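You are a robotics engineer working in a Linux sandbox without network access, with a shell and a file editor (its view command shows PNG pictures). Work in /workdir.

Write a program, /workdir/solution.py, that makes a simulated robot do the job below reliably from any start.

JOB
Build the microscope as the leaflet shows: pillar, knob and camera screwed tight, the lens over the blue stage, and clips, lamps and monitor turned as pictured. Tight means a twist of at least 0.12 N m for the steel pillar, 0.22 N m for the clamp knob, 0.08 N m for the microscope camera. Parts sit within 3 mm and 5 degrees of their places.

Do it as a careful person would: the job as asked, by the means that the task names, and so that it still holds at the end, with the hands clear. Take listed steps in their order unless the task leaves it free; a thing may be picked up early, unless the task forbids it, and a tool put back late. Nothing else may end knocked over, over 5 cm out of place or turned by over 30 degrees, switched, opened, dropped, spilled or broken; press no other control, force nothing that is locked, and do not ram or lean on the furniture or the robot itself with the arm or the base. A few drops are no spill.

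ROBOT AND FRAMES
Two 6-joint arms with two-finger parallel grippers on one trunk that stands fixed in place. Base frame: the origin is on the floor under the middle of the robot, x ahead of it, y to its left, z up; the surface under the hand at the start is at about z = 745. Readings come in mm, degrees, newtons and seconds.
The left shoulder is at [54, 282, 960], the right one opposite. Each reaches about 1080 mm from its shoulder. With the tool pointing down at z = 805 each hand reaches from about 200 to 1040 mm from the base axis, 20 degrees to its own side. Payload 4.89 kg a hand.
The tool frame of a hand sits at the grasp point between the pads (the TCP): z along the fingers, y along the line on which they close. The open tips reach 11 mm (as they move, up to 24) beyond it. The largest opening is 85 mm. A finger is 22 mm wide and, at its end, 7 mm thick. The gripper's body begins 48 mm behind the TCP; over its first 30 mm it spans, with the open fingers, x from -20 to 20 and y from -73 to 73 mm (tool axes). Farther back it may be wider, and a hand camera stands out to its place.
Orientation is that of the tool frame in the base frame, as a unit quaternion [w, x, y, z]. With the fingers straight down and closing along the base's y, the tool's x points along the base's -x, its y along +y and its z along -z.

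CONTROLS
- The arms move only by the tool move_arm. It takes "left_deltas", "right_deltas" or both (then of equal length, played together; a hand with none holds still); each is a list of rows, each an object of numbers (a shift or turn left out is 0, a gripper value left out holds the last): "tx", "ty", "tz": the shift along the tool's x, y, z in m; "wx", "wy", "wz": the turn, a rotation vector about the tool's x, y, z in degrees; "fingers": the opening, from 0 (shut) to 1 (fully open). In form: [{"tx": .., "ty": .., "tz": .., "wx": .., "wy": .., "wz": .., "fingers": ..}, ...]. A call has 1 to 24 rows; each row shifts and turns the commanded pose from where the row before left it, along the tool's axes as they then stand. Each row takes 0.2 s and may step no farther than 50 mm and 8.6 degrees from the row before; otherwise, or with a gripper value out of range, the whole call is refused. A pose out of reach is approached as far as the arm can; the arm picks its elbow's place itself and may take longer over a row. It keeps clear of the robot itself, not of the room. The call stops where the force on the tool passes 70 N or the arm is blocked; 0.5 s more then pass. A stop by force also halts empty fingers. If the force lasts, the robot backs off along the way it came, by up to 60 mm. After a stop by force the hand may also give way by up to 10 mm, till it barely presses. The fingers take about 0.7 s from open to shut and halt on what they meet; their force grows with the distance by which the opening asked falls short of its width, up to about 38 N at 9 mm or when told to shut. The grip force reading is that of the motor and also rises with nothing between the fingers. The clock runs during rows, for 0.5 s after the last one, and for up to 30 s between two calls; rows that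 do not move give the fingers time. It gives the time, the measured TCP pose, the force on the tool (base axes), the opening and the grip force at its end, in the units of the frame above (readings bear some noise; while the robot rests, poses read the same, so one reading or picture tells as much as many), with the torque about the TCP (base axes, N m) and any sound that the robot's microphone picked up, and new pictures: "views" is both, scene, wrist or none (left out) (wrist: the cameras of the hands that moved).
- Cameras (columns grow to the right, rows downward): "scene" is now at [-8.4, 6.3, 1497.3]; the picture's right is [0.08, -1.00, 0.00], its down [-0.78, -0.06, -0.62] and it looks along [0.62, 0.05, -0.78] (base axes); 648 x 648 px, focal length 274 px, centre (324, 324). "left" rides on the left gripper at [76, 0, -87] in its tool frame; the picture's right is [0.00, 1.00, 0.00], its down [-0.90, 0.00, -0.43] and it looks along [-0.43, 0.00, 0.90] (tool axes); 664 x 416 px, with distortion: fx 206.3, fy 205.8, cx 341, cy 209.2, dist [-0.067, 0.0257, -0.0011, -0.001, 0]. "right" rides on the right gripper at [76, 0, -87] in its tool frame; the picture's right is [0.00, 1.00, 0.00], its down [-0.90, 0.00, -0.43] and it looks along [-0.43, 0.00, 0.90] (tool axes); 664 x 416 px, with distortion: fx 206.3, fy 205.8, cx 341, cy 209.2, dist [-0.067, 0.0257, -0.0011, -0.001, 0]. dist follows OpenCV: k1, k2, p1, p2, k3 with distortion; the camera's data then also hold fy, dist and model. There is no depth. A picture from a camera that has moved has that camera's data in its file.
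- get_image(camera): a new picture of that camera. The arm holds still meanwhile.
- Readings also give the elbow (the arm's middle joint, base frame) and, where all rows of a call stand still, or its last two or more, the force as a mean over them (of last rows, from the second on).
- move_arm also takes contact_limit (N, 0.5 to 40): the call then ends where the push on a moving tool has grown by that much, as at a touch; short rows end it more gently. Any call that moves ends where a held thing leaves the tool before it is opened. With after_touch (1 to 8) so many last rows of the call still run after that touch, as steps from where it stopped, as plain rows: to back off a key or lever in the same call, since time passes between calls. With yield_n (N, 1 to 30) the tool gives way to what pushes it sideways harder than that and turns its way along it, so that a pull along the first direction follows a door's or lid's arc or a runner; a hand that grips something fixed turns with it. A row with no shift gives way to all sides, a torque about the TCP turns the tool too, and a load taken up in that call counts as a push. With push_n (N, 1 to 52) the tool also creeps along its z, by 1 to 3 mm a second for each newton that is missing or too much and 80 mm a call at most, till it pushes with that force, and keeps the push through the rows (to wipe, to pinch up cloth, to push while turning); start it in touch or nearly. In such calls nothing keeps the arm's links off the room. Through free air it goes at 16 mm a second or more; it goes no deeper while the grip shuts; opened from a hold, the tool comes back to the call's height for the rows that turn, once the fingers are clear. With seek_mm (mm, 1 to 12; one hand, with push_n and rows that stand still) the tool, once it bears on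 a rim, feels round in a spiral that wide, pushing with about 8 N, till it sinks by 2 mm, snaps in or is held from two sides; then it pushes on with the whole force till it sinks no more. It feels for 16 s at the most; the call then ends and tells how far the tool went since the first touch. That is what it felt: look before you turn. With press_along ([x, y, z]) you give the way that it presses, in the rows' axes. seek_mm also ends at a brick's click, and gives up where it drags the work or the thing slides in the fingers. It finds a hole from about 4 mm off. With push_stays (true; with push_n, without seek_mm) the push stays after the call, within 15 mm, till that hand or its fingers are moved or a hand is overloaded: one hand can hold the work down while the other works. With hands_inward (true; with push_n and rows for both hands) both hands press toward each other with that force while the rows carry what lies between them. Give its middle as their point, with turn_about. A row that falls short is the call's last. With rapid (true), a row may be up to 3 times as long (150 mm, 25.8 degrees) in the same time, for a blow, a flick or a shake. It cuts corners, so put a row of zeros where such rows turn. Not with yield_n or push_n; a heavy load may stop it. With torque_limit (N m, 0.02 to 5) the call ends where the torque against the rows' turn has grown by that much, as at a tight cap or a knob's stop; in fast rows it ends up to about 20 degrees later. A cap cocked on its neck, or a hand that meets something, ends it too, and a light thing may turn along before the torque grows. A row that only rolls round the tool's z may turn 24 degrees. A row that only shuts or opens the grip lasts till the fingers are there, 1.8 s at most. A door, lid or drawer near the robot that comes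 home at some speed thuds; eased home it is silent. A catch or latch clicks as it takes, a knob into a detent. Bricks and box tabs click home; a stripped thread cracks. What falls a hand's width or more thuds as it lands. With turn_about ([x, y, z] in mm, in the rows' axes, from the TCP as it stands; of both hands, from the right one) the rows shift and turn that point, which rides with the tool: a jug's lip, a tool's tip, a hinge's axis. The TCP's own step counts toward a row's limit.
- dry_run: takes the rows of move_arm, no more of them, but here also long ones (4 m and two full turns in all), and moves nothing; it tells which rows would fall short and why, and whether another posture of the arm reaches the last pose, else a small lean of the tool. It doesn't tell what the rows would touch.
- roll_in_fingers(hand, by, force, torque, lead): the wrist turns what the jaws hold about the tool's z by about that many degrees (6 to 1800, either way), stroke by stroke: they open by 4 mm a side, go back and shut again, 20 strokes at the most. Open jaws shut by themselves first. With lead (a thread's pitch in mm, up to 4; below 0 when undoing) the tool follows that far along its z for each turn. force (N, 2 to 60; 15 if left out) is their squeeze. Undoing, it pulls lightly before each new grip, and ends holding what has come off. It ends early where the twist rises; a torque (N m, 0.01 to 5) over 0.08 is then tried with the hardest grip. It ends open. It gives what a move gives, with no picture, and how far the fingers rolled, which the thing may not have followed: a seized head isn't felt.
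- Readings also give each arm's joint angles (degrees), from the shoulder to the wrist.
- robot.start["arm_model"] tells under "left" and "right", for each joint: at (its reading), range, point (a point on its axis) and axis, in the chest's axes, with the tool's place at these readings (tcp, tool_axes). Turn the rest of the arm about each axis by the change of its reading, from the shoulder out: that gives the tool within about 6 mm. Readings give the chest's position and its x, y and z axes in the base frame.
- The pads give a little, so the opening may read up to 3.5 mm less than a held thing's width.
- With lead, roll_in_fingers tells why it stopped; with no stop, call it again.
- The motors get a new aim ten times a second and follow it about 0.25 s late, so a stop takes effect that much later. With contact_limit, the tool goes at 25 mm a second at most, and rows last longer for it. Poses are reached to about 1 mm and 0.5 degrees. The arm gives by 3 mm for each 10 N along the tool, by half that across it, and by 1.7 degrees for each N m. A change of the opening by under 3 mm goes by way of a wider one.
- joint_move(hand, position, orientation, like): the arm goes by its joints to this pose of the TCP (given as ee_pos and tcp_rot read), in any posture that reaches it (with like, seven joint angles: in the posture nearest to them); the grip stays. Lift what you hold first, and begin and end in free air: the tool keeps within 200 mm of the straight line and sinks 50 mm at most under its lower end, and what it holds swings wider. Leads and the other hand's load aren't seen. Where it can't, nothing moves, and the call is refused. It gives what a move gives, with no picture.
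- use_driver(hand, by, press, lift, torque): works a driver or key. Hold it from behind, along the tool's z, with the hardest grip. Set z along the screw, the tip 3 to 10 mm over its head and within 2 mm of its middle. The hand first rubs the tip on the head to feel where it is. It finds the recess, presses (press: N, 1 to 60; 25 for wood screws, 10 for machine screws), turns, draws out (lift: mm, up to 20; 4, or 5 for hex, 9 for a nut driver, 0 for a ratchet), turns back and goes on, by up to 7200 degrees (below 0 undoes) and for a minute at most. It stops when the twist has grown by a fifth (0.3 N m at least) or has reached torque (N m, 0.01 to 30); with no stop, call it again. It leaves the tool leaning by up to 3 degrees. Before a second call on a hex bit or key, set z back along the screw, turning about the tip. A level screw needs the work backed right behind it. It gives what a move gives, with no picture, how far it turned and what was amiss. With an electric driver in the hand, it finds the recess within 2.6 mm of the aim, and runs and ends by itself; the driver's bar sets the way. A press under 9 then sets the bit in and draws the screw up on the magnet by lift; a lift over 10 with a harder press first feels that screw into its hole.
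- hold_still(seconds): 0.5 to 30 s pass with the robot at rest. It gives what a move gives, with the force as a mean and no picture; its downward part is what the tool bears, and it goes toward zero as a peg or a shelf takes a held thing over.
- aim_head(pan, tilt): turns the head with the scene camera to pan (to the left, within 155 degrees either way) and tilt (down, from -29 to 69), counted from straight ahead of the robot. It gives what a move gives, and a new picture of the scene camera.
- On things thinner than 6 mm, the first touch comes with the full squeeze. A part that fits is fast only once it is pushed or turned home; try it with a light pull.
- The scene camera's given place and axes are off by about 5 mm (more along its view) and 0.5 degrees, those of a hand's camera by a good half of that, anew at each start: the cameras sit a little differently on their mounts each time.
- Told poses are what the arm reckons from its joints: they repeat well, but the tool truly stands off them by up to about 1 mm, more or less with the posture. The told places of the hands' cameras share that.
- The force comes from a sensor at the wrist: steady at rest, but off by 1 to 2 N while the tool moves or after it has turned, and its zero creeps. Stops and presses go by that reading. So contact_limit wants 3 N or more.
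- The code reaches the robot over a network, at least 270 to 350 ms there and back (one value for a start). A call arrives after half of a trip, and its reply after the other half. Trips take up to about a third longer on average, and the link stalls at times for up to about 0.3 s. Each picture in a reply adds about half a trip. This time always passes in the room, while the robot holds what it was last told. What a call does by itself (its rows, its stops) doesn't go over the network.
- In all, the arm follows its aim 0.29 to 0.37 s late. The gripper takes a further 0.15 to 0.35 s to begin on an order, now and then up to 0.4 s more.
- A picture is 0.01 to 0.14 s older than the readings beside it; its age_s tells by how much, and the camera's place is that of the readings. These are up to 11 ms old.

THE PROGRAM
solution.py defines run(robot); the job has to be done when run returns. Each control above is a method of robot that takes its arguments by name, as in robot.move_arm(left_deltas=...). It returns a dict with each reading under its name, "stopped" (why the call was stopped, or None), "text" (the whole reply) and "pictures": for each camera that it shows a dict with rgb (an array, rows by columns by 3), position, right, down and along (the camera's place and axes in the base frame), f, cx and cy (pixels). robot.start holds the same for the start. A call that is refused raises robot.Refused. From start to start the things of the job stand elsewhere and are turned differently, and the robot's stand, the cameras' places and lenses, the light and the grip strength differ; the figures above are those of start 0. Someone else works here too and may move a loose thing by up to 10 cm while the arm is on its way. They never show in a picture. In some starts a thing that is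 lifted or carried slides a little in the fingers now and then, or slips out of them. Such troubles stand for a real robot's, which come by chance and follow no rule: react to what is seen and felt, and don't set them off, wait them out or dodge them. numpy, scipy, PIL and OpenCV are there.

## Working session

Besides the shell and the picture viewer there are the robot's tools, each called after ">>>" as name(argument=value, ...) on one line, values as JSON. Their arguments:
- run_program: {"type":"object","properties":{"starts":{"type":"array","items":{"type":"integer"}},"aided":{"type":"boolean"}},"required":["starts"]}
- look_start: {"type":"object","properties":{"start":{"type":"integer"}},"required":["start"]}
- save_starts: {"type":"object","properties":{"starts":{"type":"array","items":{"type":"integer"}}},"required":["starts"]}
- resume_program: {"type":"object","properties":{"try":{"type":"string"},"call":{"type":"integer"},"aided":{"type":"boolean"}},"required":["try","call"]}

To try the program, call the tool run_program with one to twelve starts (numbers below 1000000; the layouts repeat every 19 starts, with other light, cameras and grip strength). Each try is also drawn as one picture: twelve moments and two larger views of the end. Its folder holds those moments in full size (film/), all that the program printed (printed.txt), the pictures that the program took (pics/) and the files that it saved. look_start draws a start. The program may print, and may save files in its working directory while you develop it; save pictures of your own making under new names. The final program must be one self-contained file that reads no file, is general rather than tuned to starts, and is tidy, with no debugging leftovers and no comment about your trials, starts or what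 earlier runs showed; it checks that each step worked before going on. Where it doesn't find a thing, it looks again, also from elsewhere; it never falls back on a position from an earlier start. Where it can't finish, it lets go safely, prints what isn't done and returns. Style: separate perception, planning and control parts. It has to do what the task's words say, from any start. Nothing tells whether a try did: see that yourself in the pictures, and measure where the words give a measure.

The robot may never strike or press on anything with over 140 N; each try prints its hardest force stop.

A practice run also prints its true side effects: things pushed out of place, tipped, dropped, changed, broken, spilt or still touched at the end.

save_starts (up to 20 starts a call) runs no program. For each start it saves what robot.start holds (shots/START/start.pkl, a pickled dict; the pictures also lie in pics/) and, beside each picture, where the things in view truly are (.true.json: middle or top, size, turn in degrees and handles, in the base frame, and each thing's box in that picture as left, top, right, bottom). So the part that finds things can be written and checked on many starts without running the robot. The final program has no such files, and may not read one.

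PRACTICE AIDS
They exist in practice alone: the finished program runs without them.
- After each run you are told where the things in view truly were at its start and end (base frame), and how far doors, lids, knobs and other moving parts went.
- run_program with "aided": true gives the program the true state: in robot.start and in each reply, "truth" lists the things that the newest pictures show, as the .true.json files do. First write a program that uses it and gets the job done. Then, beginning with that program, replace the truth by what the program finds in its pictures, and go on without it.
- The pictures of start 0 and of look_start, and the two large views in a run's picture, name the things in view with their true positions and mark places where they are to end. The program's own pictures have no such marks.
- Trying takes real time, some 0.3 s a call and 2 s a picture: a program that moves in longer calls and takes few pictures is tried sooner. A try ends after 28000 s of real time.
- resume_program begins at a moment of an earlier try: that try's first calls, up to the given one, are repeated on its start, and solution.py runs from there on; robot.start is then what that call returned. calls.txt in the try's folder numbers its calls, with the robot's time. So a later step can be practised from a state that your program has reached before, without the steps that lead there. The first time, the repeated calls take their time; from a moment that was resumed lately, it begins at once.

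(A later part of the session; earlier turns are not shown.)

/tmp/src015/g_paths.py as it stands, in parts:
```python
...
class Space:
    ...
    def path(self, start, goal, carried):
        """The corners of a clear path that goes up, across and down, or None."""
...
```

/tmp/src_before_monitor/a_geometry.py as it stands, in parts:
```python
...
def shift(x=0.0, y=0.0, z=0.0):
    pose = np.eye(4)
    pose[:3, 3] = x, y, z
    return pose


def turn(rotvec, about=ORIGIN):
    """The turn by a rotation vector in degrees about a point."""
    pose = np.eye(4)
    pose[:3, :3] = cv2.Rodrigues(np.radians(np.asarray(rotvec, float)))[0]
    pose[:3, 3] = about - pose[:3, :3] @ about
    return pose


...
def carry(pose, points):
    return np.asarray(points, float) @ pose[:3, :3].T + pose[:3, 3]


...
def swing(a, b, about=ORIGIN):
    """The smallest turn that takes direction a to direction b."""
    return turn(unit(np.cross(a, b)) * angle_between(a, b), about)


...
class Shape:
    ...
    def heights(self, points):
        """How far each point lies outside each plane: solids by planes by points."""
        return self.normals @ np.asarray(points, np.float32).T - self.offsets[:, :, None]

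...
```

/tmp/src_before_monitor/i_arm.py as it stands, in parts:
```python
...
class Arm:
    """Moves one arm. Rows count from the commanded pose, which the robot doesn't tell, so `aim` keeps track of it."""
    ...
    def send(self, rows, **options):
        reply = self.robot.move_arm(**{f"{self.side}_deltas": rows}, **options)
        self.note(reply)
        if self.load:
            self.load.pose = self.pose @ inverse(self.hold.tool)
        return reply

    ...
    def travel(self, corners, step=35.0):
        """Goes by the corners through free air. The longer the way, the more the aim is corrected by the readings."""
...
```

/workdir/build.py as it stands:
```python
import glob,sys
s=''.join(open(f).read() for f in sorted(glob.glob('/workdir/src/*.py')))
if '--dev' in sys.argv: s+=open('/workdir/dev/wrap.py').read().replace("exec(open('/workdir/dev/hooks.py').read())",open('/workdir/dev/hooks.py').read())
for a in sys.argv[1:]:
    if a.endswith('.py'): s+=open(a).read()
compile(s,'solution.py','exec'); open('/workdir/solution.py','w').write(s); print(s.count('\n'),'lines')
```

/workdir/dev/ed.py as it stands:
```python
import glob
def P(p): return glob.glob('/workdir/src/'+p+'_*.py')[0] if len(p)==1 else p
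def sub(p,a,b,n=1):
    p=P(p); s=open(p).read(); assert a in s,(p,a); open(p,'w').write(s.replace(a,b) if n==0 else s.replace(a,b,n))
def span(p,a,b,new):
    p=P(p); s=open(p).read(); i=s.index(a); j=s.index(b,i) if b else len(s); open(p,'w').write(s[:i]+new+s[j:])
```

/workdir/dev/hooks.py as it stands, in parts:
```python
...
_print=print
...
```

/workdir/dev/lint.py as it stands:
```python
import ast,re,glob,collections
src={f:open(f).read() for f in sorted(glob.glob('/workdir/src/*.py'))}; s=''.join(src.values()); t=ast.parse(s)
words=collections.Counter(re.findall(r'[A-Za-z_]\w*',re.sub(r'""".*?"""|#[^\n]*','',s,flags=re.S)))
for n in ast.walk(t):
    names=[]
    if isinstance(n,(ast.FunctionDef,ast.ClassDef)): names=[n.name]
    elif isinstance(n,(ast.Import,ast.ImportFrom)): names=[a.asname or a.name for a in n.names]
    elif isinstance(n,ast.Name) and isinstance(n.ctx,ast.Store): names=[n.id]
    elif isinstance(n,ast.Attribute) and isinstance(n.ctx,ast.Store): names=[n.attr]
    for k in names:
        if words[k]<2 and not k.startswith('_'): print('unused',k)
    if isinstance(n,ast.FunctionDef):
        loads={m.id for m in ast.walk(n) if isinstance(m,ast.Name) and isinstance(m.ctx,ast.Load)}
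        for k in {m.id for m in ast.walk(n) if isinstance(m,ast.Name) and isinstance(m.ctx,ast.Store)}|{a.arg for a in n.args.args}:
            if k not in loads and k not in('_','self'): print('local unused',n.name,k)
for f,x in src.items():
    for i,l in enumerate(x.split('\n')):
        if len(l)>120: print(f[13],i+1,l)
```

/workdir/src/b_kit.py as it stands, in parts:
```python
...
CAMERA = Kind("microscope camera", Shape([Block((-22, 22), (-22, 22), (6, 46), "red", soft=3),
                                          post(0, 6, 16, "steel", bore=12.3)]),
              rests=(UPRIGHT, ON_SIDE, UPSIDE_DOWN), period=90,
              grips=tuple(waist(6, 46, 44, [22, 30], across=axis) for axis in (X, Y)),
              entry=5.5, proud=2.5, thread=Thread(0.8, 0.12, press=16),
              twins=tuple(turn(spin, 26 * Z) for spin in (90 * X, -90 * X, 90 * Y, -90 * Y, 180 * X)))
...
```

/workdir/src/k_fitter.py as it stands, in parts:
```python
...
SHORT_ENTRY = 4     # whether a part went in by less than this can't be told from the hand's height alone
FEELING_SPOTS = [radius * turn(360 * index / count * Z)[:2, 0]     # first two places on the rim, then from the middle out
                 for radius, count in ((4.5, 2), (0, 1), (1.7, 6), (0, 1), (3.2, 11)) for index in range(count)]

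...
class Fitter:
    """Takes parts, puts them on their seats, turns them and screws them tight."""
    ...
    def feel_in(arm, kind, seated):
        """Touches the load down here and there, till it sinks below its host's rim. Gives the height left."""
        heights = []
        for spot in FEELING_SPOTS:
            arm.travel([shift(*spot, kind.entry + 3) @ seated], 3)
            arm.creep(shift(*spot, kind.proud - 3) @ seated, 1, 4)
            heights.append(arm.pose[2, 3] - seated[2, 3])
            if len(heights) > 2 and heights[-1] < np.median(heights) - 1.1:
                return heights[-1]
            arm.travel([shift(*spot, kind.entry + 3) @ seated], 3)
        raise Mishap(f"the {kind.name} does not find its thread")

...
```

```bash
cd /workdir && grep -v "touch" runs/029_start125/trace.txt | cut -c1-200
```

```text
   3    at [ 4.6  0.  -7.4]
   6    at [-4.5  0.  -7.2]
   9    at [-0.3 -0.2 -7.4]
  12    at [ 1.7 -0.3 -7.2]
  15    at [ 0.9  1.4 -9.2]
  15 lowered 1.3 felt in
  16 RES 0 0 1.2999999999999545 14 [('m lens', [516.0, -20.0, 870.0], 1), ('camera', [517.0, -19.0, 937.0], 1)]
  20    at [ 4.2  2.1 -8.8]
  23    at [-3.1  1.5 -7.3]
  26    at [ 1.6  1.2 -9.1]
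  29    at [ 2.3  1.1 -9.2]
  32    at [ 2.3  2.6 -9.1]
  35    at [ 0.9  2.2 -9.1]
  38    at [-0.4  1.2 -7.3]
  41    at [-0.4 -0.2 -7.3]
  44    at [ 2.  -0.3 -7.4]
  47    at [ 1.2  1.5 -9.3]
  50    at [ 3.1  1.8 -9. ]
  53    at [ 3.6  3.2 -7.9]
  56    at [ 2.4  4.2 -7.8]
  59    at [ 0.2  4.4 -7.6]
  62    at [-1.   3.9 -7.5]
  65    at [-2.   2.8 -7.5]
  68    at [-2.2  0.4 -7.9]
  71    at [-0.7 -1.  -7.4]
  74    at [ 1.3 -2.1 -7.2]
  77    at [ 2.9 -1.8 -7.4]
  80    at [ 3.8 -0.2 -7.7]
  82 RES 1.2 1.2 the microscope camera does not find its thread 63 [('m lens', [516.0, -19.0, 870.0], 0), ('camera', [519.0, -21.0, 944.0], 1)]
  86    at [ 5.  -0.3 -7.3]
  89    at [-4.9 -0.3 -7.7]
  92    at [-0.4 -0.1 -9.4]
  92 lowered 1.1 felt in
  93 RES 1.2 1.2 1.064348270580922 8 [('m lens', [517.0, -20.0, 870.0], 1), ('camera', [516.0, -20.0, 937.0], 1)]
  97    at [ 6.7 -0.2 -7.3]
 100    at [-2.9 -0.4 -7.6]
 103    at [ 1.8 -0.3 -7.4]
 106    at [ 3.9 -0.2 -7.5]
 109    at [ 3.2  1.7 -7.5]
 112    at [ 1.3  1.8 -7.4]
 115    at [ 0.1 -0.2 -9.4]
 115 lowered 1.1 felt in
 116 RES 3.2 1.2 1.064348270580922 20 [('m lens', [516.0, -19.0, 870.0], 1), ('camera', [516.0, -20.0, 937.0], 1)]
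 120    at [ 2.3 -2.3 -9.1]
 123    at [-4.  -3.1 -7.8]
 126    at [-0.1 -3.2 -9.4]
 129    at [ 1.3 -2.3 -9.3]
 132    at [ 0.7 -0.9 -9.5]
 135    at [-0.4 -1.6 -9.4]
 138    at [-0.8 -2.7 -9.2]
 141    at [-0.5 -3.8 -9.3]
 144    at [ 0.3 -3.8 -9.2]
 147    at [-0.3 -3.3 -9.5]
 150    at [ 3.3 -2.6 -7.6]
 153    at [ 2.3 -0.8 -7.4]
 156    at [ 1.4  0.2 -7.5]
 159    at [-0.3  0.4 -7.6]
 162    at [-2.5 -0.9 -7.5]
 165    at [-3.4 -1.9 -7.5]
 168    at [-2.9 -3.9 -7.8]
 171    at [-2.  -5.2 -7.8]
 174    at [-0.3 -6.2 -7.8]
 177    at [ 1.3 -5.6 -7.7]
 180    at [ 2.1 -4.9 -7.7]
 182 RES 1.2 -1.5 the microscope camera does not find its thread 63 [('m lens', [516.0, -22.0, 870.0], 0), ('camera', [519.0, -25.0, 944.0], 1)]
 186    at [ 2.   0.8 -7.8]
 189    at [-6.9  0.9 -7.3]
 192    at [-2.6  1.5 -7.4]
 195    at [-0.5  1.3 -7.5]
 198    at [-1.6  2.6 -7.3]
 201    at [-2.9  2.5 -7.3]
 204    at [-3.4  0.9 -7.4]
 207    at [-2.9  0.  -7. ]
 210    at [-1.2 -0.9 -7.5]
 213    at [-2.3  1.4 -7.3]
 216    at [ 1.4  0.7 -8.9]
 216 lowered 1.6 felt in
 217 RES -2 1.2 1.599999999999909 32 [('m lens', [516.0, -21.0, 870.0], 1), ('camera', [516.0, -20.0, 937.0], 1)]
 221    at [ 2.7  0.1 -8.8]
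 224    at [-4.  -0.6 -7.6]
 227    at [-0.2 -0.6 -7.8]
 230    at [ 2.1 -0.2 -7.7]
 233    at [ 0.6  1.1 -9.5]
 233 lowered 1.0 felt in
 234 RES 1.2 1.2 0.9643482705810129 14 [('m lens', [517.0, -18.0, 870.0], 1), ('camera', [516.0, -19.0, 937.0], 1)]
 238    at [ 5.9  4.2 -7.4]
 241    at [ 0.8  3.2 -9.2]
 244    at [ 3.4  3.7 -8.7]
 247    at [ 4.9  4.1 -6.5]
 250    at [ 4.5  5.1 -8.8]
 253    at [ 3.   5.  -8.9]
 256    at [ 1.9  3.1 -9.1]
 259    at [ 2.6  1.7 -8.9]
 262    at [ 3.6  2.2 -8.6]
 265    at [ 3.2  3.1 -9. ]
 268    at [ 5.3  4.4 -7. ]
 271    at [ 5.6  5.1 -2.8]
 274    at [ 5.2  6.3 -3.4]
 277    at [ 4.5  6.3 -8.9]
 280    at [ 2.5  5.8 -8.8]
 283    at [ 1.9  4.5 -8.9]
 286    at [ 1.4  2.6 -8. ]
 289    at [ 1.6  1.1 -8.9]
 292    at [ 2.4  0.6 -9. ]
 295    at [ 3.9  2.  -8.6]
 298    at [ 5.   2.9 -3.8]
 300 RES 3.5 3.5 the microscope camera does not find its thread 63 [('m lens', [518.0, -19.0, 876.0], 2), ('camera', [520.0, -18.0, 943.0], 2)]
 301 !! END calls 302 pictures 8 real 680 cpu 4 mem 93
```

```bash
cd /workdir && cat > /tmp/p.py <<'E'
import sys; sys.path.insert(0,'/workdir/dev')
from ed import *
sub('k','''FEELING_SPOTS = [radius * turn(360 * index / count * Z)[:2, 0]     # first two places on the rim, then from the middle out
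''','''FEELING_SPOTS = [radius * turn(360 * index / count * Z)[:2, 0]     # two places on the rim, then from the middle out
''')
sub('k','''            if len(heights) > 2 and heights[-1] < np.median(heights) - 1.1:
''','''            if heights[-1] < max(heights[:2]) - 1.15:
''')
E
python3 /tmp/p.py; echo 0 > /tmp/case.txt
cat > dev/x1.py <<'E'
arm=Arm(robot,'right')
def tr():
    r=arm.send([{}],views='wrist'); return [(t['name'][-6:],t['centre'],t['tilt']) for t in r['truth'] if t['name'].split()[-1] in('camera','lens')]
start=arm.aimed
level=swing(start[:3,2],-Z,carry(start,44*Z))@start
_c=arm.creep
def creep(*a):
    r=_c(*a); _print('   at',(arm.pose-start)[:3,3]); return r
arm.creep=creep
import glob
case=len(glob.glob('/workdir/runs/03?_start125'))-1
for s,dx,dy in [[(level,1.2,1.2),(level,1.2,-1.5),(start,3.5,3.5),(start,1.2,1.2)][case%4]]:
    p=shift(dx,dy)@s
    arm.travel([p],8); n=robot.n
    try: h=Fitter.feel_in(arm,CAMERA,shift(z=-10.5)@p)
    except Mishap as e: h=e
    _print('RES',dx,dy,h,robot.n-n,tr())
E
python3 build.py --dev && python3 dev/lint.py
```

```text
2707 lines
unused run
```

>>> resume_program(try="026_start125", call=682, aided=true)

```text
start 125: the program ran to its end; ended at 2009 s after 10 calls; force stops 0; side effects: ms camera is still touched; picture: runs/030_start125/film.png
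truly, at the start (base frame, mm): microscope base middle [540.0, -24.0, 764.0], turned -106.0 degrees; stage plate middle [440.0, 345.0, 766.0], turned -95.0 degrees; stage clip middle [585.0, 118.0, 754.0], turned -19.0 degrees; spot lamp middle [334.0, 366.0, 753.0], turned -2.0 degrees; stage clip middle [392.0, 133.0, 754.0], turned 122.0 degrees; spot lamp middle [534.0, 332.0, 763.0], turned -123.0 degrees; spacer sleeve middle [761.0, -301.0, 759.0], turned -91.0 degrees; focus arm middle [515.0, -333.0, 775.0], turned -91.0 degrees; brass washer middle [430.0, 240.0, 764.0], turned -95.0 degrees; zoom lens middle [764.0, -412.0, 766.0], turned -111.0 degrees; small monitor middle [637.0, 281.0, 814.0], turned -95.0 degrees; steel pillar middle [660.0, -206.0, 828.0], turned -91.0 degrees; clamp knob middle [353.0, -276.0, 754.0], turned 58.0 degrees; microscope camera middle [630.0, -280.0, 778.0], turned -161.0 degrees; parts board middle [560.0, -289.0, 756.0], turned -91.0 degrees; microscope leaflet middle [817.0, -25.0, 878.0], turned -88.0 degrees
truly, at the end (base frame, mm): microscope base middle [540.0, -25.0, 764.0], turned -106.0 degrees; stage plate middle [517.0, -18.0, 767.0], turned -133.0 degrees; stage clip middle [507.0, -54.0, 773.0], turned 74.0 degrees; spot lamp middle [543.0, -82.0, 803.0], turned 110.0 degrees; stage clip middle [528.0, 18.0, 773.0], turned -105.0 degrees; spot lamp middle [573.0, 22.0, 803.0], turned -143.0 degrees; spacer sleeve middle [613.0, -46.0, 817.0], turned -37.0 degrees; focus arm middle [555.0, -62.0, 882.0], turned -105.0 degrees; brass washer middle [613.0, -46.0, 903.0], turned -118.0 degrees; zoom lens middle [516.0, -20.0, 870.0], turned -56.0 degrees; small monitor middle [637.0, 281.0, 814.0],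 turned -95.0 degrees; clamp knob middle [613.0, -46.0, 914.0], turned 50.0 degrees; microscope camera middle [516.0, -20.0, 937.0], turned -136.0 degrees; peg board middle [527.0, 281.0, 759.0], turned -95.0 degrees; microscope leaflet middle [817.0, -25.0, 878.0], turned -88.0 degrees; parts board middle [560.0, -289.0, 756.0], turned -91.0 degrees
   at [ 4.5  0.1 -7.4]
   at [-4.1  0.2 -7.7]
   at [ 0.1  0.3 -9.5]
RES 1.2 1.2 0.9643482705810129 8 [('m lens', [516.0, -20.0, 870.0], 0), ('camera', [516.0, -20.0, 937.0], 0)]
END calls 11 pictures 1 real 21 cpu 1 mem 91
```

>>> resume_program(try="026_start125", call=682, aided=true)

```text
start 125: the program ran to its end; ended at 2024 s after 16 calls; force stops 0; side effects: ms camera is still touched; picture: runs/031_start125/film.png
truly, at the start (base frame, mm): microscope base middle [540.0, -24.0, 764.0], turned -106.0 degrees; stage plate middle [440.0, 345.0, 766.0], turned -95.0 degrees; stage clip middle [585.0, 118.0, 754.0], turned -19.0 degrees; spot lamp middle [334.0, 366.0, 753.0], turned -2.0 degrees; stage clip middle [392.0, 133.0, 754.0], turned 122.0 degrees; spot lamp middle [534.0, 332.0, 763.0], turned -123.0 degrees; spacer sleeve middle [761.0, -301.0, 759.0], turned -91.0 degrees; focus arm middle [515.0, -333.0, 775.0], turned -91.0 degrees; brass washer middle [430.0, 240.0, 764.0], turned -95.0 degrees; zoom lens middle [764.0, -412.0, 766.0], turned -111.0 degrees; small monitor middle [637.0, 281.0, 814.0], turned -95.0 degrees; steel pillar middle [660.0, -206.0, 828.0], turned -91.0 degrees; clamp knob middle [353.0, -276.0, 754.0], turned 58.0 degrees; microscope camera middle [630.0, -280.0, 778.0], turned -161.0 degrees; parts board middle [560.0, -289.0, 756.0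], turned -91.0 degrees; microscope leaflet middle [817.0, -25.0, 878.0], turned -88.0 degrees
truly, at the end (base frame, mm): microscope base middle [540.0, -25.0, 764.0], turned -106.0 degrees; stage plate middle [517.0, -18.0, 767.0], turned -133.0 degrees; stage clip middle [507.0, -54.0, 773.0], turned 74.0 degrees; spot lamp middle [543.0, -82.0, 803.0], turned 110.0 degrees; stage clip middle [528.0, 18.0, 773.0], turned -105.0 degrees; spot lamp middle [573.0, 22.0, 803.0], turned -143.0 degrees; spacer sleeve middle [613.0, -46.0, 817.0], turned -37.0 degrees; focus arm middle [555.0, -62.0, 881.0], turned -105.0 degrees; brass washer middle [613.0, -46.0, 903.0], turned -118.0 degrees; zoom lens middle [517.0, -21.0, 870.0], turned -56.0 degrees; small monitor middle [637.0, 281.0, 814.0], turned -95.0 degrees; clamp knob middle [613.0, -46.0, 914.0], turned 50.0 degrees; microscope camera middle [517.0, -21.0, 937.0], turned -136.0 degrees; peg board middle [527.0, 281.0, 759.0], turned -95.0 degrees; microscope leaflet middle [817.0, -25.0, 878.0], turned -88.0 degrees; parts board middle [560.0, -289.0, 756.0], turned -91.0 degrees
   at [ 5.  -2.5 -7.6]
   at [-4.2 -2.3 -7.6]
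   at [ 0.3 -2.6 -7.6]
   at [ 2.3 -2.7 -7.6]
   at [ 0.7 -0.8 -9.7]
RES 1.2 -1.5 0.7643482705809674 14 [('m lens', [517.0, -21.0, 870.0], 0), ('camera', [517.0, -21.0, 937.0], 0)]
END calls 17 pictures 1 real 23 cpu 1 mem 91
```

>>> resume_program(try="026_start125", call=682, aided=true)

```text
start 125: the program ran to its end; ended at 2039 s after 22 calls; force stops 0; side effects: ms camera is still touched; picture: runs/032_start125/film.png
truly, at the start (base frame, mm): microscope base middle [540.0, -24.0, 764.0], turned -106.0 degrees; stage plate middle [440.0, 345.0, 766.0], turned -95.0 degrees; stage clip middle [585.0, 118.0, 754.0], turned -19.0 degrees; spot lamp middle [334.0, 366.0, 753.0], turned -2.0 degrees; stage clip middle [392.0, 133.0, 754.0], turned 122.0 degrees; spot lamp middle [534.0, 332.0, 763.0], turned -123.0 degrees; spacer sleeve middle [761.0, -301.0, 759.0], turned -91.0 degrees; focus arm middle [515.0, -333.0, 775.0], turned -91.0 degrees; brass washer middle [430.0, 240.0, 764.0], turned -95.0 degrees; zoom lens middle [764.0, -412.0, 766.0], turned -111.0 degrees; small monitor middle [637.0, 281.0, 814.0], turned -95.0 degrees; steel pillar middle [660.0, -206.0, 828.0], turned -91.0 degrees; clamp knob middle [353.0, -276.0, 754.0], turned 58.0 degrees; microscope camera middle [630.0, -280.0, 778.0], turned -161.0 degrees; parts board middle [560.0, -289.0, 756.0], turned -91.0 degrees; microscope leaflet middle [817.0, -25.0, 878.0], turned -88.0 degrees
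truly, at the end (base frame, mm): microscope base middle [540.0, -25.0, 764.0], turned -106.0 degrees; stage plate middle [517.0, -18.0, 767.0], turned -133.0 degrees; stage clip middle [507.0, -54.0, 773.0], turned 74.0 degrees; spot lamp middle [543.0, -82.0, 803.0], turned 110.0 degrees; stage clip middle [528.0, 18.0, 773.0], turned -105.0 degrees; spot lamp middle [573.0, 22.0, 803.0], turned -143.0 degrees; spacer sleeve middle [613.0, -46.0, 817.0], turned -38.0 degrees; focus arm middle [555.0, -61.0, 882.0], turned -105.0 degrees; brass washer middle [613.0, -46.0, 903.0], turned -118.0 degrees; zoom lens middle [516.0, -19.0, 870.0], turned -56.0 degrees; small monitor middle [637.0, 281.0, 814.0], turned -95.0 degrees; clamp knob middle [613.0, -46.0, 914.0], turned 50.0 degrees; microscope camera middle [518.0, -17.0, 937.0], turned -136.0 degrees; peg board middle [527.0, 281.0, 759.0], turned -95.0 degrees; microscope leaflet middle [817.0, -25.0, 878.0], turned -88.0 degrees; parts board middle [560.0, -289.0, 756.0], turned -91.0 degrees
   at [ 7.8  3.6 -7.6]
   at [-1.   3.9 -7.4]
   at [ 3.2  3.7 -8.2]
   at [ 5.1  3.5 -7.8]
   at [ 4.2  5.4 -7.8]
   at [ 3.2  5.4 -7.8]
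   at [ 1.9  3.  -9.1]
RES 3.5 3.5 1.3999999999999773 20 [('m lens', [516.0, -19.0, 870.0], 1), ('camera', [518.0, -17.0, 937.0], 1)]
END calls 23 pictures 1 real 31 cpu 1 mem 91
```

```bash
cd /workdir && python3 build.py && python3 dev/lint.py && grep -n "open(\|truth\|import " solution.py
```

```text
2601 lines
unused run
6:import heapq
7:import itertools
8:from dataclasses import dataclass, field, replace
9:from functools import cached_property, lru_cache
11:import cv2
12:import numpy as np
13:from scipy.spatial import cKDTree
14:from scipy.spatial.transform import Rotation
```

>>> run_program(starts=[130,131,132,133,134,135,136,137,138,139])

```text
start 130: the program ran to its end; ended at 2743 s after 935 calls; force stops 0; side effects: none; picture: runs/033_start130/film.png
truly, at the start (base frame, mm): microscope base middle [623.0, 3.0, 764.0], turned 88.0 degrees; stage plate middle [464.0, 367.0, 766.0], turned -93.0 degrees; stage clip middle [510.0, 454.0, 754.0], turned -26.0 degrees; spot lamp middle [575.0, 202.0, 759.0], turned 31.0 degrees; stage clip middle [482.0, 99.0, 754.0], turned -62.0 degrees; spot lamp middle [401.0, 176.0, 759.0], turned -45.0 degrees; spacer sleeve middle [740.0, -233.0, 790.0], turned 124.0 degrees; focus arm middle [565.0, -227.0, 775.0], turned -91.0 degrees; brass washer middle [459.0, 262.0, 764.0], turned -93.0 degrees; zoom lens middle [820.0, -296.0, 791.0], turned 52.0 degrees; small monitor middle [663.0, 312.0, 814.0], turned -93.0 degrees; steel pillar middle [660.0, -140.0, 828.0], turned -90.0 degrees; clamp knob middle [427.0, 87.0, 754.0], turned -11.0 degrees; microscope camera middle [662.0, -410.0, 768.0], turned -127.0 degrees; parts board middle [563.0, -225.0, 756.0], turned -90.0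 degrees; peg board middle [554.0, 307.0, 759.0], turned -93.0 degrees
truly, at the end (base frame, mm): microscope base middle [623.0, 3.0, 764.0], turned 88.0 degrees; stage plate middle [648.0, 2.0, 767.0], turned -136.0 degrees; stage clip middle [649.0, 40.0, 773.0], turned -91.0 degrees; spot lamp middle [602.0, -50.0, 803.0], turned 49.0 degrees; stage clip middle [646.0, -35.0, 773.0], turned 87.0 degrees; spot lamp middle [607.0, 58.0, 803.0], turned -54.0 degrees; spacer sleeve middle [548.0, 6.0, 817.0], turned 140.0 degrees; focus arm middle [601.0, 34.0, 881.0], turned 87.0 degrees; brass washer middle [547.0, 7.0, 903.0], turned -117.0 degrees; zoom lens middle [647.0, 2.0, 870.0], turned 49.0 degrees; small monitor middle [551.0, 85.0, 935.0], turned 87.0 degrees; steel pillar middle [547.0, 6.0, 845.0], turned -74.0 degrees; clamp knob middle [547.0, 6.0, 914.0], turned -48.0 degrees; microscope camera middle [647.0, 2.0, 934.0], turned -123.0 degrees; parts board middle [563.0, -225.0, 756.0], turned -90.0 degrees; peg board middle [554.0, 307.0, 759.0], turned -93.0 degrees
Mishap: the spot lamp slid in the fingers.

start 131: the program ran to its end; ended at 2494 s after 849 calls; force stops 0; side effects: none; picture: runs/033_start131/film.png
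truly, at the start (base frame, mm): microscope base middle [617.0, -25.0, 764.0], turned -1.0 degrees; stage plate middle [470.0, 270.0, 766.0], turned -90.0 degrees; stage clip middle [725.0, 359.0, 754.0], turned 24.0 degrees; spot lamp middle [411.0, 242.0, 759.0], turned -131.0 degrees; stage clip middle [411.0, 12.0, 754.0], turned 140.0 degrees; spot lamp middle [542.0, 173.0, 763.0], turned -169.0 degrees; spacer sleeve middle [437.0, -245.0, 800.0], turned -60.0 degrees; focus arm middle [667.0, -517.0, 772.0], turned -8.0 degrees; brass washer middle [470.0, 165.0, 764.0], turned -90.0 degrees; zoom lens middle [634.0, -171.0, 791.0], turned 88.0 degrees; small monitor middle [672.0, 225.0, 814.0], turned -90.0 degrees; steel pillar middle [635.0, -281.0, 828.0], turned -93.0 degrees; clamp knob middle [454.0, -90.0, 754.0], turned 74.0 degrees; microscope camera middle [765.0, -378.0, 768.0], turned 37.0 degrees; peg board middle [562.0, 215.0, 759.0], turned -90.0 degrees; parts board middle [533.0, -360.0, 756.0], turned -93.0 degrees
truly, at the end (base frame, mm): microscope base middle [617.0, -25.0, 764.0], turned -1.0 degrees; stage plate middle [618.0, -49.0, 767.0], turned -112.0 degrees; stage clip middle [655.0, -50.0, 773.0], turned 180.0 degrees; spot lamp middle [672.0, -8.0, 803.0], turned -142.0 degrees; stage clip middle [580.0, -48.0, 773.0], turned -2.0 degrees; spot lamp middle [564.0, -4.0, 803.0], turned -38.0 degrees; spacer sleeve middle [619.0, 51.0, 817.0], turned -30.0 degrees; focus arm middle [648.0, -2.0, 882.0], turned -2.0 degrees; brass washer middle [619.0, 52.0, 903.0], turned -93.0 degrees; zoom lens middle [616.0, -49.0, 870.0], turned 74.0 degrees; small monitor middle [697.0, 49.0, 935.0], turned -1.0 degrees; clamp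 knob middle [619.0, 51.0, 914.0], turned 71.0 degrees; microscope camera middle [616.0, -49.0, 935.0], turned 45.0 degrees; parts board middle [533.0, -360.0, 756.0], turned -93.0 degrees; peg board middle [562.0, 215.0, 759.0], turned -90.0 degrees
Mishap: the spot lamp slid in the fingers.

start 132: the program ran to its end; ended at 2458 s after 832 calls; force stops 0; side effects: none; picture: runs/033_start132/film.png
truly, at the start (base frame, mm): microscope base middle [615.0, -43.0, 764.0], turned -56.0 degrees; stage plate middle [477.0, 277.0, 766.0], turned -90.0 degrees; stage clip middle [605.0, 311.0, 764.0], turned -101.0 degrees; spot lamp middle [392.0, 264.0, 753.0], turned -62.0 degrees; stage clip middle [489.0, 411.0, 754.0], turned 79.0 degrees; spot lamp middle [392.0, 168.0, 753.0], turned 176.0 degrees; spacer sleeve middle [481.0, -231.0, 800.0], turned 170.0 degrees; focus arm middle [466.0, -416.0, 775.0], turned -101.0 degrees; brass washer middle [478.0, 172.0, 764.0], turned -90.0 degrees; zoom lens middle [612.0, -509.0, 791.0], turned 105.0 degrees; small monitor middle [680.0, 233.0, 814.0], turned -90.0 degrees; steel pillar middle [641.0, -225.0, 828.0], turned -86.0 degrees; clamp knob middle [436.0, 50.0, 754.0], turned 91.0 degrees; microscope camera middle [676.0, -379.0, 778.0], turned 149.0 degrees; parts board middle [549.0, -316.0, 756.0], turned -86.0 degrees; peg board middle [570.0, 223.0, 759.0], turned -90.0 degrees
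truly, at the end (base frame, mm): microscope base middle [615.0, -43.0, 764.0], turned -56.0 degrees; stage plate middle [596.0, -57.0, 767.0], turned -124.0 degrees; stage clip middle [617.0, -88.0, 773.0], turned 124.0 degrees; spot lamp middle [661.0, -78.0, 803.0], turned 162.0 degrees; stage clip middle [575.0, -26.0, 773.0], turned -57.0 degrees; spot lamp middle [601.0, 12.0, 803.0], turned -93.0 degrees; spacer sleeve middle [679.0, -1.0, 817.0], turned 177.0 degrees; focus arm middle [652.0, -55.0, 881.0], turned -57.0 degrees; brass washer middle [679.0, -1.0, 903.0], turned -113.0 degrees; zoom lens middle [595.0, -56.0, 870.0], turned 124.0 degrees; small monitor middle [722.0, -66.0, 935.0], turned -56.0 degrees; clamp knob middle [678.0, -1.0, 914.0], turned 68.0 degrees; microscope camera middle [595.0, -56.0, 934.0], turned 154.0 degrees; peg board middle [570.0, 223.0, 759.0], turned -90.0 degrees; parts board middle [549.0, -316.0, 756.0], turned -86.0 degrees

start 133: the program ran to its end; ended at 3448 s after 1175 calls; force stops 0; side effects: none; picture: runs/033_start133/film.png
truly, at the start (base frame, mm): microscope base middle [422.0, 20.0, 764.0], turned 95.0 degrees; stage plate middle [370.0, 370.0, 766.0], turned -90.0 degrees; stage clip middle [394.0, 164.0, 754.0], turned -58.0 degrees; spot lamp middle [375.0, 480.0, 753.0], turned -110.0 degrees; stage clip middle [531.0, 511.0, 754.0], turned 78.0 degrees; spot lamp middle [434.0, 430.0, 762.0], turned -109.0 degrees; spacer sleeve middle [749.0, -256.0, 790.0], turned 70.0 degrees; focus arm middle [432.0, -298.0, 775.0], turned 33.0 degrees; brass washer middle [370.0, 265.0, 764.0], turned -90.0 degrees; zoom lens middle [601.0, 50.0, 791.0], turned 62.0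 degrees; small monitor middle [572.0, 325.0, 814.0], turned -90.0 degrees; steel pillar middle [560.0, -140.0, 828.0], turned -90.0 degrees; clamp knob middle [306.0, -240.0, 754.0], turned 84.0 degrees; microscope camera middle [647.0, -199.0, 767.0], turned 100.0 degrees; parts board middle [463.0, -225.0, 756.0], turned -90.0 degrees; microscope leaflet middle [769.0, 50.0, 878.0], turned -90.0 degrees
truly, at the end (base frame, mm): microscope base middle [422.0, 19.0, 764.0], turned 96.0 degrees; stage plate middle [446.0, 21.0, 767.0], turned -152.0 degrees; stage clip middle [449.0, -16.0, 773.0], turned 95.0 degrees; spot lamp middle [408.0, -36.0, 803.0], turned 59.0 degrees; stage clip middle [442.0, 59.0, 773.0], turned -84.0 degrees; spot lamp middle [398.0, 71.0, 803.0], turned -47.0 degrees; spacer sleeve middle [346.0, 12.0, 817.0], turned 121.0 degrees; focus arm middle [395.0, 47.0, 882.0], turned 96.0 degrees; brass washer middle [345.0, 12.0, 903.0], turned -118.0 degrees; zoom lens middle [446.0, 22.0, 870.0], turned 37.0 degrees; small monitor middle [338.0, 90.0, 935.0], turned 96.0 degrees; steel pillar middle [346.0, 12.0, 845.0], turned -68.0 degrees; clamp knob middle [346.0, 12.0, 914.0], turned 79.0 degrees; microscope camera middle [446.0, 22.0, 935.0], turned -143.0 degrees; parts board middle [463.0, -225.0, 756.0], turned -90.0 degrees; peg board middle [462.0, 315.0, 759.0], turned -90.0 degrees
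Mishap: the spot lamp lies otherwise than it seemed.
Mishap: the spot lamp slipped out of the fingers.
Mishap: the spot lamp slipped out of the fingers.
Mishap: the zoom lens slipped out of the fingers.

start 134: the program ran to its end; ended at 2898 s after 991 calls; force stops 0; side effects: none; picture: runs/033_start134/film.png
truly, at the start (base frame, mm): microscope base middle [595.0, 34.0, 764.0], turned -95.0 degrees; stage plate middle [520.0, 320.0, 766.0], turned -90.0 degrees; stage clip middle [730.0, 435.0, 754.0], turned -136.0 degrees; spot lamp middle [584.0, 398.0, 758.0], turned -145.0 degrees; stage clip middle [441.0, 238.0, 754.0], turned -166.0 degrees; spot lamp middle [789.0, 247.0, 753.0], turned -76.0 degrees; spacer sleeve middle [533.0, -121.0, 790.0], turned 18.0 degrees; focus arm middle [510.0, -361.0, 775.0], turned -69.0 degrees; brass washer middle [520.0, 215.0, 764.0], turned -90.0 degrees; zoom lens middle [765.0, -323.0, 766.0], turned 91.0 degrees; small monitor middle [722.0, 275.0, 814.0], turned -90.0 degrees; steel pillar middle [671.0, -223.0, 828.0], turned -93.0 degrees; clamp knob middle [448.0, 112.0, 754.0], turned 167.0 degrees; microscope camera middle [623.0, -128.0, 768.0], turned -116.0 degrees; parts board middle [569.0, -303.0, 756.0], turned -93.0 degrees; peg board middle [613.0, 265.0, 759.0], turned -90.0 degrees
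truly, at the end (base frame, mm): microscope base middle [595.0, 34.0, 764.0], turned -95.0 degrees; stage plate middle [571.0, 36.0, 767.0], turned -127.0 degrees; stage clip middle [568.0, -2.0, 773.0], turned 85.0 degrees; spot lamp middle [608.0, -22.0, 803.0], turned 124.0 degrees; stage clip middle [574.0, 73.0, 773.0], turned -95.0 degrees; spot lamp middle [618.0, 87.0, 803.0], turned -134.0 degrees; spacer sleeve middle [670.0, 27.0, 817.0], turned 32.0 degrees; focus arm middle [616.0, 2.0, 882.0], turned -95.0 degrees; brass washer middle [671.0, 27.0, 903.0], turned -107.0 degrees; zoom lens middle [572.0, 36.0, 870.0], turned 95.0 degrees; small monitor middle [664.0, -51.0, 935.0], turned -94.0 degrees; clamp knob middle [671.0, 27.0, 914.0], turned 130.0 degrees; microscope camera middle [572.0, 36.0, 935.0], turned -122.0 degrees; parts board middle [569.0, -303.0, 756.0], turned -93.0 degrees; peg board middle [613.0, 265.0, 759.0], turned -90.0 degrees

start 135: the program ran to its end; ended at 2894 s after 994 calls; force stops 0; side effects: none; picture: runs/033_start135/film.png
truly, at the start (base frame, mm): microscope base middle [531.0, 68.0, 764.0], turned -77.0 degrees; stage plate middle [461.0, 371.0, 766.0], turned -92.0 degrees; stage clip middle [609.0, 495.0, 754.0], turned -41.0 degrees; spot lamp middle [541.0, 287.0, 763.0], turned 72.0 degrees; stage clip middle [449.0, 212.0, 764.0], turned 21.0 degrees; spot lamp middle [366.0, 242.0, 753.0], turned -2.0 degrees; spacer sleeve middle [714.0, 102.0, 790.0], turned 167.0 degrees; focus arm middle [516.0, -318.0, 775.0], turned -72.0 degrees; brass washer middle [458.0, 266.0, 764.0], turned -92.0 degrees; zoom lens middle [538.0, -108.0, 801.0], turned -120.0 degrees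; small monitor middle [662.0, 320.0, 814.0], turned -92.0 degrees; steel pillar middle [659.0, -126.0, 828.0], turned -91.0 degrees; clamp knob middle [748.0, -247.0, 754.0], turned -106.0 degrees; microscope camera middle [379.0, -144.0, 768.0], turned 83.0 degrees; parts board middle [559.0, -209.0, 756.0], turned -91.0 degrees; peg board middle [552.0, 313.0, 759.0], turned -92.0 degrees
truly, at the end (base frame, mm): microscope base middle [531.0, 68.0, 764.0], turned -77.0 degrees; stage plate middle [507.0, 63.0, 767.0], turned -133.0 degrees; stage clip middle [499.0, 99.0, 773.0], turned -77.0 degrees; spot lamp middle [561.0, 20.0, 803.0], turned 140.0 degrees; stage clip middle [516.0, 26.0, 773.0], turned 103.0 degrees; spot lamp middle [537.0, 125.0, 803.0], turned -117.0 degrees; spacer sleeve middle [605.0, 85.0, 817.0], turned 162.0 degrees; focus arm middle [561.0, 44.0, 882.0], turned -77.0 degrees; brass washer middle [606.0, 85.0, 903.0], turned -101.0 degrees; zoom lens middle [508.0, 64.0, 870.0], turned -160.0 degrees; small monitor middle [622.0, 9.0, 935.0], turned -78.0 degrees; steel pillar middle [605.0, 85.0, 845.0], turned -78.0 degrees; clamp knob middle [605.0, 85.0, 914.0], turned -106.0 degrees; microscope camera middle [507.0, 64.0, 935.0], turned 30.0 degrees; parts board middle [559.0, -209.0, 756.0], turned -91.0 degrees; peg board middle [552.0, 313.0, 759.0], turned -92.0 degrees
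Mishap: the spot lamp slid in the fingers.
Mishap: the clamp knob was not where it had been seen.
Mishap: the microscope camera did not come tight.

start 136: the program ran to its end; ended at 3051 s after 1034 calls; force stops 0; side effects: none; picture: runs/033_start136/film.png
truly, at the start (base frame, mm): microscope base middle [592.0, 87.0, 764.0], turned -92.0 degrees; stage plate middle [470.0, 420.0, 766.0], turned -90.0 degrees; stage clip middle [759.0, 329.0, 754.0], turned -46.0 degrees; spot lamp middle [365.0, 326.0, 753.0], turned -5.0 degrees; stage clip middle [474.0, 222.0, 754.0], turned -83.0 degrees; spot lamp middle [576.0, 533.0, 753.0], turned 143.0 degrees; spacer sleeve middle [416.0, -99.0, 800.0], turned -129.0 degrees; focus arm middle [404.0, -262.0, 775.0], turned -71.0 degrees; brass washer middle [470.0, 315.0, 764.0], turned -90.0 degrees; zoom lens middle [770.0, -336.0, 791.0], turned -62.0 degrees; small monitor middle [672.0, 375.0, 814.0], turned -90.0 degrees; steel pillar middle [629.0, -132.0, 828.0], turned -90.0 degrees; clamp knob middle [447.0, 7.0, 754.0], turned 16.0 degrees; microscope camera middle [545.0, -296.0, 778.0], turned -178.0 degrees; parts board middle [532.0, -217.0, 756.0], turned -90.0 degrees; peg board middle [563.0, 365.0, 759.0], turned -90.0 degrees
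truly, at the end (base frame, mm): microscope base middle [592.0, 87.0, 764.0], turned -92.0 degrees; stage plate middle [568.0, 88.0, 767.0], turned -137.0 degrees; stage clip middle [566.0, 51.0, 773.0], turned 88.0 degrees; spot lamp middle [613.0, 140.0, 803.0], turned -128.0 degrees; stage clip middle [569.0, 125.0, 773.0], turned -92.0 degrees; spot lamp middle [608.0, 32.0, 803.0], turned 126.0 degrees; spacer sleeve middle [667.0, 84.0, 817.0], turned -122.0 degrees; focus arm middle [615.0, 56.0, 882.0], turned -92.0 degrees; brass washer middle [668.0, 84.0, 903.0], turned -111.0 degrees; zoom lens middle [568.0, 89.0, 870.0], turned 29.0 degrees; small monitor middle [665.0, 6.0, 935.0], turned -92.0 degrees; clamp knob middle [667.0, 84.0, 914.0], turned -13.0 degrees; microscope camera middle [568.0, 89.0, 935.0], turned -165.0 degrees; parts board middle [478.0, -212.0, 756.0], turned -88.0 degrees; peg board middle [562.0, 365.0, 759.0], turned -90.0 degrees
Mishap: the spot lamp slid in the fingers.
Mishap: the spot lamp slid in the fingers.
Mishap: the zoom lens slipped out of the fingers.
Mishap: the zoom lens slipped out of the fingers.
Mishap: the microscope camera was not where it had been seen.
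Mishap: the microscope camera slipped out of the fingers.

start 137: the program ran to its end; ended at 2881 s after 967 calls; force stops 0; side effects: none; picture: runs/033_start137/film.png
truly, at the start (base frame, mm): microscope base middle [412.0, 32.0, 764.0], turned -61.0 degrees; stage plate middle [346.0, 370.0, 766.0], turned -87.0 degrees; stage clip middle [698.0, 339.0, 754.0], turned 157.0 degrees; spot lamp middle [394.0, 205.0, 759.0], turned -76.0 degrees; stage clip middle [431.0, 414.0, 764.0], turned -83.0 degrees; spot lamp middle [499.0, 233.0, 763.0], turned -174.0 degrees; spacer sleeve middle [627.0, 26.0, 790.0], turned -116.0 degrees; focus arm middle [505.0, -458.0, 765.0], turned -22.0 degrees; brass washer middle [350.0, 265.0, 764.0], turned -87.0 degrees; zoom lens middle [581.0, -263.0, 801.0], turned -56.0 degrees; small monitor middle [549.0, 334.0, 814.0], turned -87.0 degrees; steel pillar middle [560.0, -140.0, 828.0], turned -90.0 degrees; clamp knob middle [296.0, -213.0, 754.0], turned 41.0 degrees; microscope camera middle [624.0, -134.0, 769.0], turned -134.0 degrees; parts board middle [463.0, -225.0, 756.0], turned -90.0 degrees; peg board middle [440.0, 319.0, 759.0], turned -87.0 degrees
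truly, at the end (base frame, mm): microscope base middle [412.0, 32.0, 764.0], turned -61.0 degrees; stage plate middle [392.0, 20.0, 767.0], turned -132.0 degrees; stage clip middle [410.0, -13.0, 773.0], turned 119.0 degrees; spot lamp middle [455.0, -5.0, 803.0], turned 156.0 degrees; stage clip middle [373.0, 53.0, 773.0], turned -61.0 degrees; spot lamp middle [403.0, 88.0, 803.0], turned -98.0 degrees; spacer sleeve middle [479.0, 69.0, 817.0], turned -112.0 degrees; focus arm middle [447.0, 18.0, 881.0], turned -61.0 degrees; brass washer middle [479.0, 69.0, 903.0], turned -102.0 degrees; zoom lens middle [391.0, 22.0, 870.0], turned -50.0 degrees; small monitor middle [516.0, 0.0, 935.0], turned -62.0 degrees; clamp knob middle [478.0, 69.0, 914.0], turned 31.0 degrees; microscope camera middle [391.0, 21.0, 934.0], turned -136.0 degrees; peg board middle [440.0, 319.0, 759.0], turned -87.0 degrees; parts board middle [462.0, -225.0, 756.0], turned -90.0 degrees

start 138: the program ran to its end; ended at 2571 s after 879 calls; force stops 0; side effects: none; picture: runs/033_start138/film.png
truly, at the start (base frame, mm): microscope base middle [516.0, -29.0, 764.0], turned -97.0 degrees; stage plate middle [450.0, 270.0, 766.0], turned -94.0 degrees; stage clip middle [660.0, 308.0, 764.0], turned 173.0 degrees; spot lamp middle [733.0, 153.0, 753.0], turned -159.0 degrees; stage clip middle [432.0, 111.0, 764.0], turned 3.0 degrees; spot lamp middle [697.0, 241.0, 760.0], turned 88.0 degrees; spacer sleeve middle [662.0, 45.0, 790.0], turned 180.0 degrees; focus arm middle [470.0, -441.0, 775.0], turned -117.0 degrees; brass washer middle [444.0, 165.0, 764.0], turned -94.0 degrees; zoom lens middle [692.0, -145.0, 791.0], turned -117.0 degrees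; small monitor middle [649.0, 213.0, 814.0], turned -94.0 degrees; steel pillar middle [660.0, -240.0, 828.0], turned -90.0 degrees; clamp knob middle [405.0, -221.0, 754.0], turned -5.0 degrees; microscope camera middle [744.0, -297.0, 768.0], turned 101.0 degrees; parts board middle [563.0, -325.0, 756.0], turned -90.0 degrees; peg board middle [539.0, 209.0, 759.0], turned -94.0 degrees
truly, at the end (base frame, mm): microscope base middle [516.0, -29.0, 764.0], turned -97.0 degrees; stage plate middle [492.0, -27.0, 767.0], turned -119.0 degrees; stage clip middle [488.0, -63.0, 773.0], turned 83.0 degrees; spot lamp middle [527.0, -86.0, 803.0], turned 122.0 degrees; stage clip middle [497.0, 11.0, 773.0], turned -97.0 degrees; spot lamp middle [542.0, 21.0, 803.0], turned -135.0 degrees; spacer sleeve middle [592.0, -39.0, 817.0], turned 171.0 degrees; focus arm middle [536.0, -62.0, 881.0], turned -98.0 degrees; brass washer middle [592.0, -40.0, 903.0], turned -101.0 degrees; zoom lens middle [493.0, -26.0, 870.0], turned -129.0 degrees; small monitor middle [581.0, -117.0, 935.0], turned -98.0 degrees; steel pillar middle [592.0, -39.0, 845.0], turned -74.0 degrees; clamp knob middle [591.0, -39.0, 914.0], turned -27.0 degrees; microscope camera middle [493.0, -26.0, 934.0], turned 96.0 degrees; parts board middle [563.0, -325.0, 756.0], turned -90.0 degrees; peg board middle [539.0, 209.0, 759.0], turned -94.0 degrees
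Mishap: the spot lamp slid in the fingers.

start 139: the program ran to its end; ended at 3645 s after 1253 calls; force stops 0; side effects: none; picture: runs/033_start139/film.png
truly, at the start (base frame, mm): microscope base middle [371.0, -36.0, 764.0], turned 98.0 degrees; stage plate middle [331.0, 360.0, 766.0], turned -98.0 degrees; stage clip middle [355.0, 243.0, 764.0], turned 86.0 degrees; spot lamp middle [577.0, 275.0, 759.0], turned 80.0 degrees; stage clip middle [470.0, 102.0, 754.0], turned -178.0 degrees; spot lamp middle [565.0, 318.0, 759.0], turned 35.0 degrees; spacer sleeve middle [291.0, -314.0, 800.0], turned 16.0 degrees; focus arm middle [321.0, -416.0, 775.0], turned -167.0 degrees; brass washer middle [317.0, 256.0, 764.0], turned -98.0 degrees; zoom lens middle [522.0, -291.0, 801.0], turned -18.0 degrees; small monitor middle [525.0, 288.0, 814.0], turned -98.0 degrees; steel pillar middle [485.0, -222.0, 828.0], turned -80.0 degrees; clamp knob middle [557.0, 20.0, 754.0], turned -23.0 degrees; microscope camera middle [439.0, -356.0, 778.0], turned -172.0 degrees; microscope leaflet middle [710.0, -72.0, 878.0], turned -94.0 degrees; peg board middle [416.0, 293.0, 759.0], turned -98.0 degrees
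truly, at the end (base frame, mm): microscope base middle [369.0, -36.0, 764.0], turned 99.0 degrees; stage plate middle [393.0, -32.0, 767.0], turned -148.0 degrees; stage clip middle [387.0, 5.0, 773.0], turned -80.0 degrees; spot lamp middle [342.0, 15.0, 803.0], turned -43.0 degrees; stage clip middle [399.0, -69.0, 773.0], turned 99.0 degrees; spot lamp middle [359.0, -92.0, 803.0], turned 62.0 degrees; spacer sleeve middle [295.0, -48.0, 817.0], turned 64.0 degrees; focus arm middle [341.0, -10.0, 881.0], turned 99.0 degrees; brass washer middle [294.0, -48.0, 903.0], turned 39.0 degrees; zoom lens middle [393.0, -32.0, 870.0], turned -11.0 degrees; small monitor middle [282.0, 29.0, 935.0], turned 99.0 degrees; clamp knob middle [294.0, -48.0, 914.0], turned -43.0 degrees; microscope camera middle [393.0, -32.0, 934.0], turned -155.0 degrees; parts board middle [405.0, -323.0, 756.0], turned -80.0 degrees; peg board middle [416.0, 293.0, 759.0], turned -98.0 degrees
Mishap: the stage plate slipped out of the fingers.
Mishap: the brass washer does not go down to its seat.
Mishap: the brass washer does not go down to its seat.
```

```bash
cd /workdir && cp solution.py /tmp/solution_033.py && mkdir -p keep && cp solution.py keep/solution_033.py && python3 dev/summ.py 033; ls runs/033_start136 runs/033_start136/film; ls runs/033_start136/pics | wc -l
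```

```text
runs/033_start136:
calls.txt
film
film.png
pics
printed.txt
solution.py

runs/033_start136/film:
00_0s.png
01_47s.png
02_121s.png
03_277s.png
04_436s.png
05_682s.png
06_942s.png
07_1190s.png
08_1471s.png
09_2079s.png
10_2560s.png
11_3051s.png
382Traceback (most recent call last):
  File "/workdir/dev/summ.py", line 3, in <module>
    R=open(d+'/replies.txt').read().split('#### ')[1:]; rolls=[]; tw=[]; stops=collections.Counter(); fmax=(0,0); snd=[]
      ~~~~^^^^^^^^^^^^^^^^^^
FileNotFoundError: [Errno 2] No such file or directory: '/workdir/runs/033_start130/replies.txt'
```

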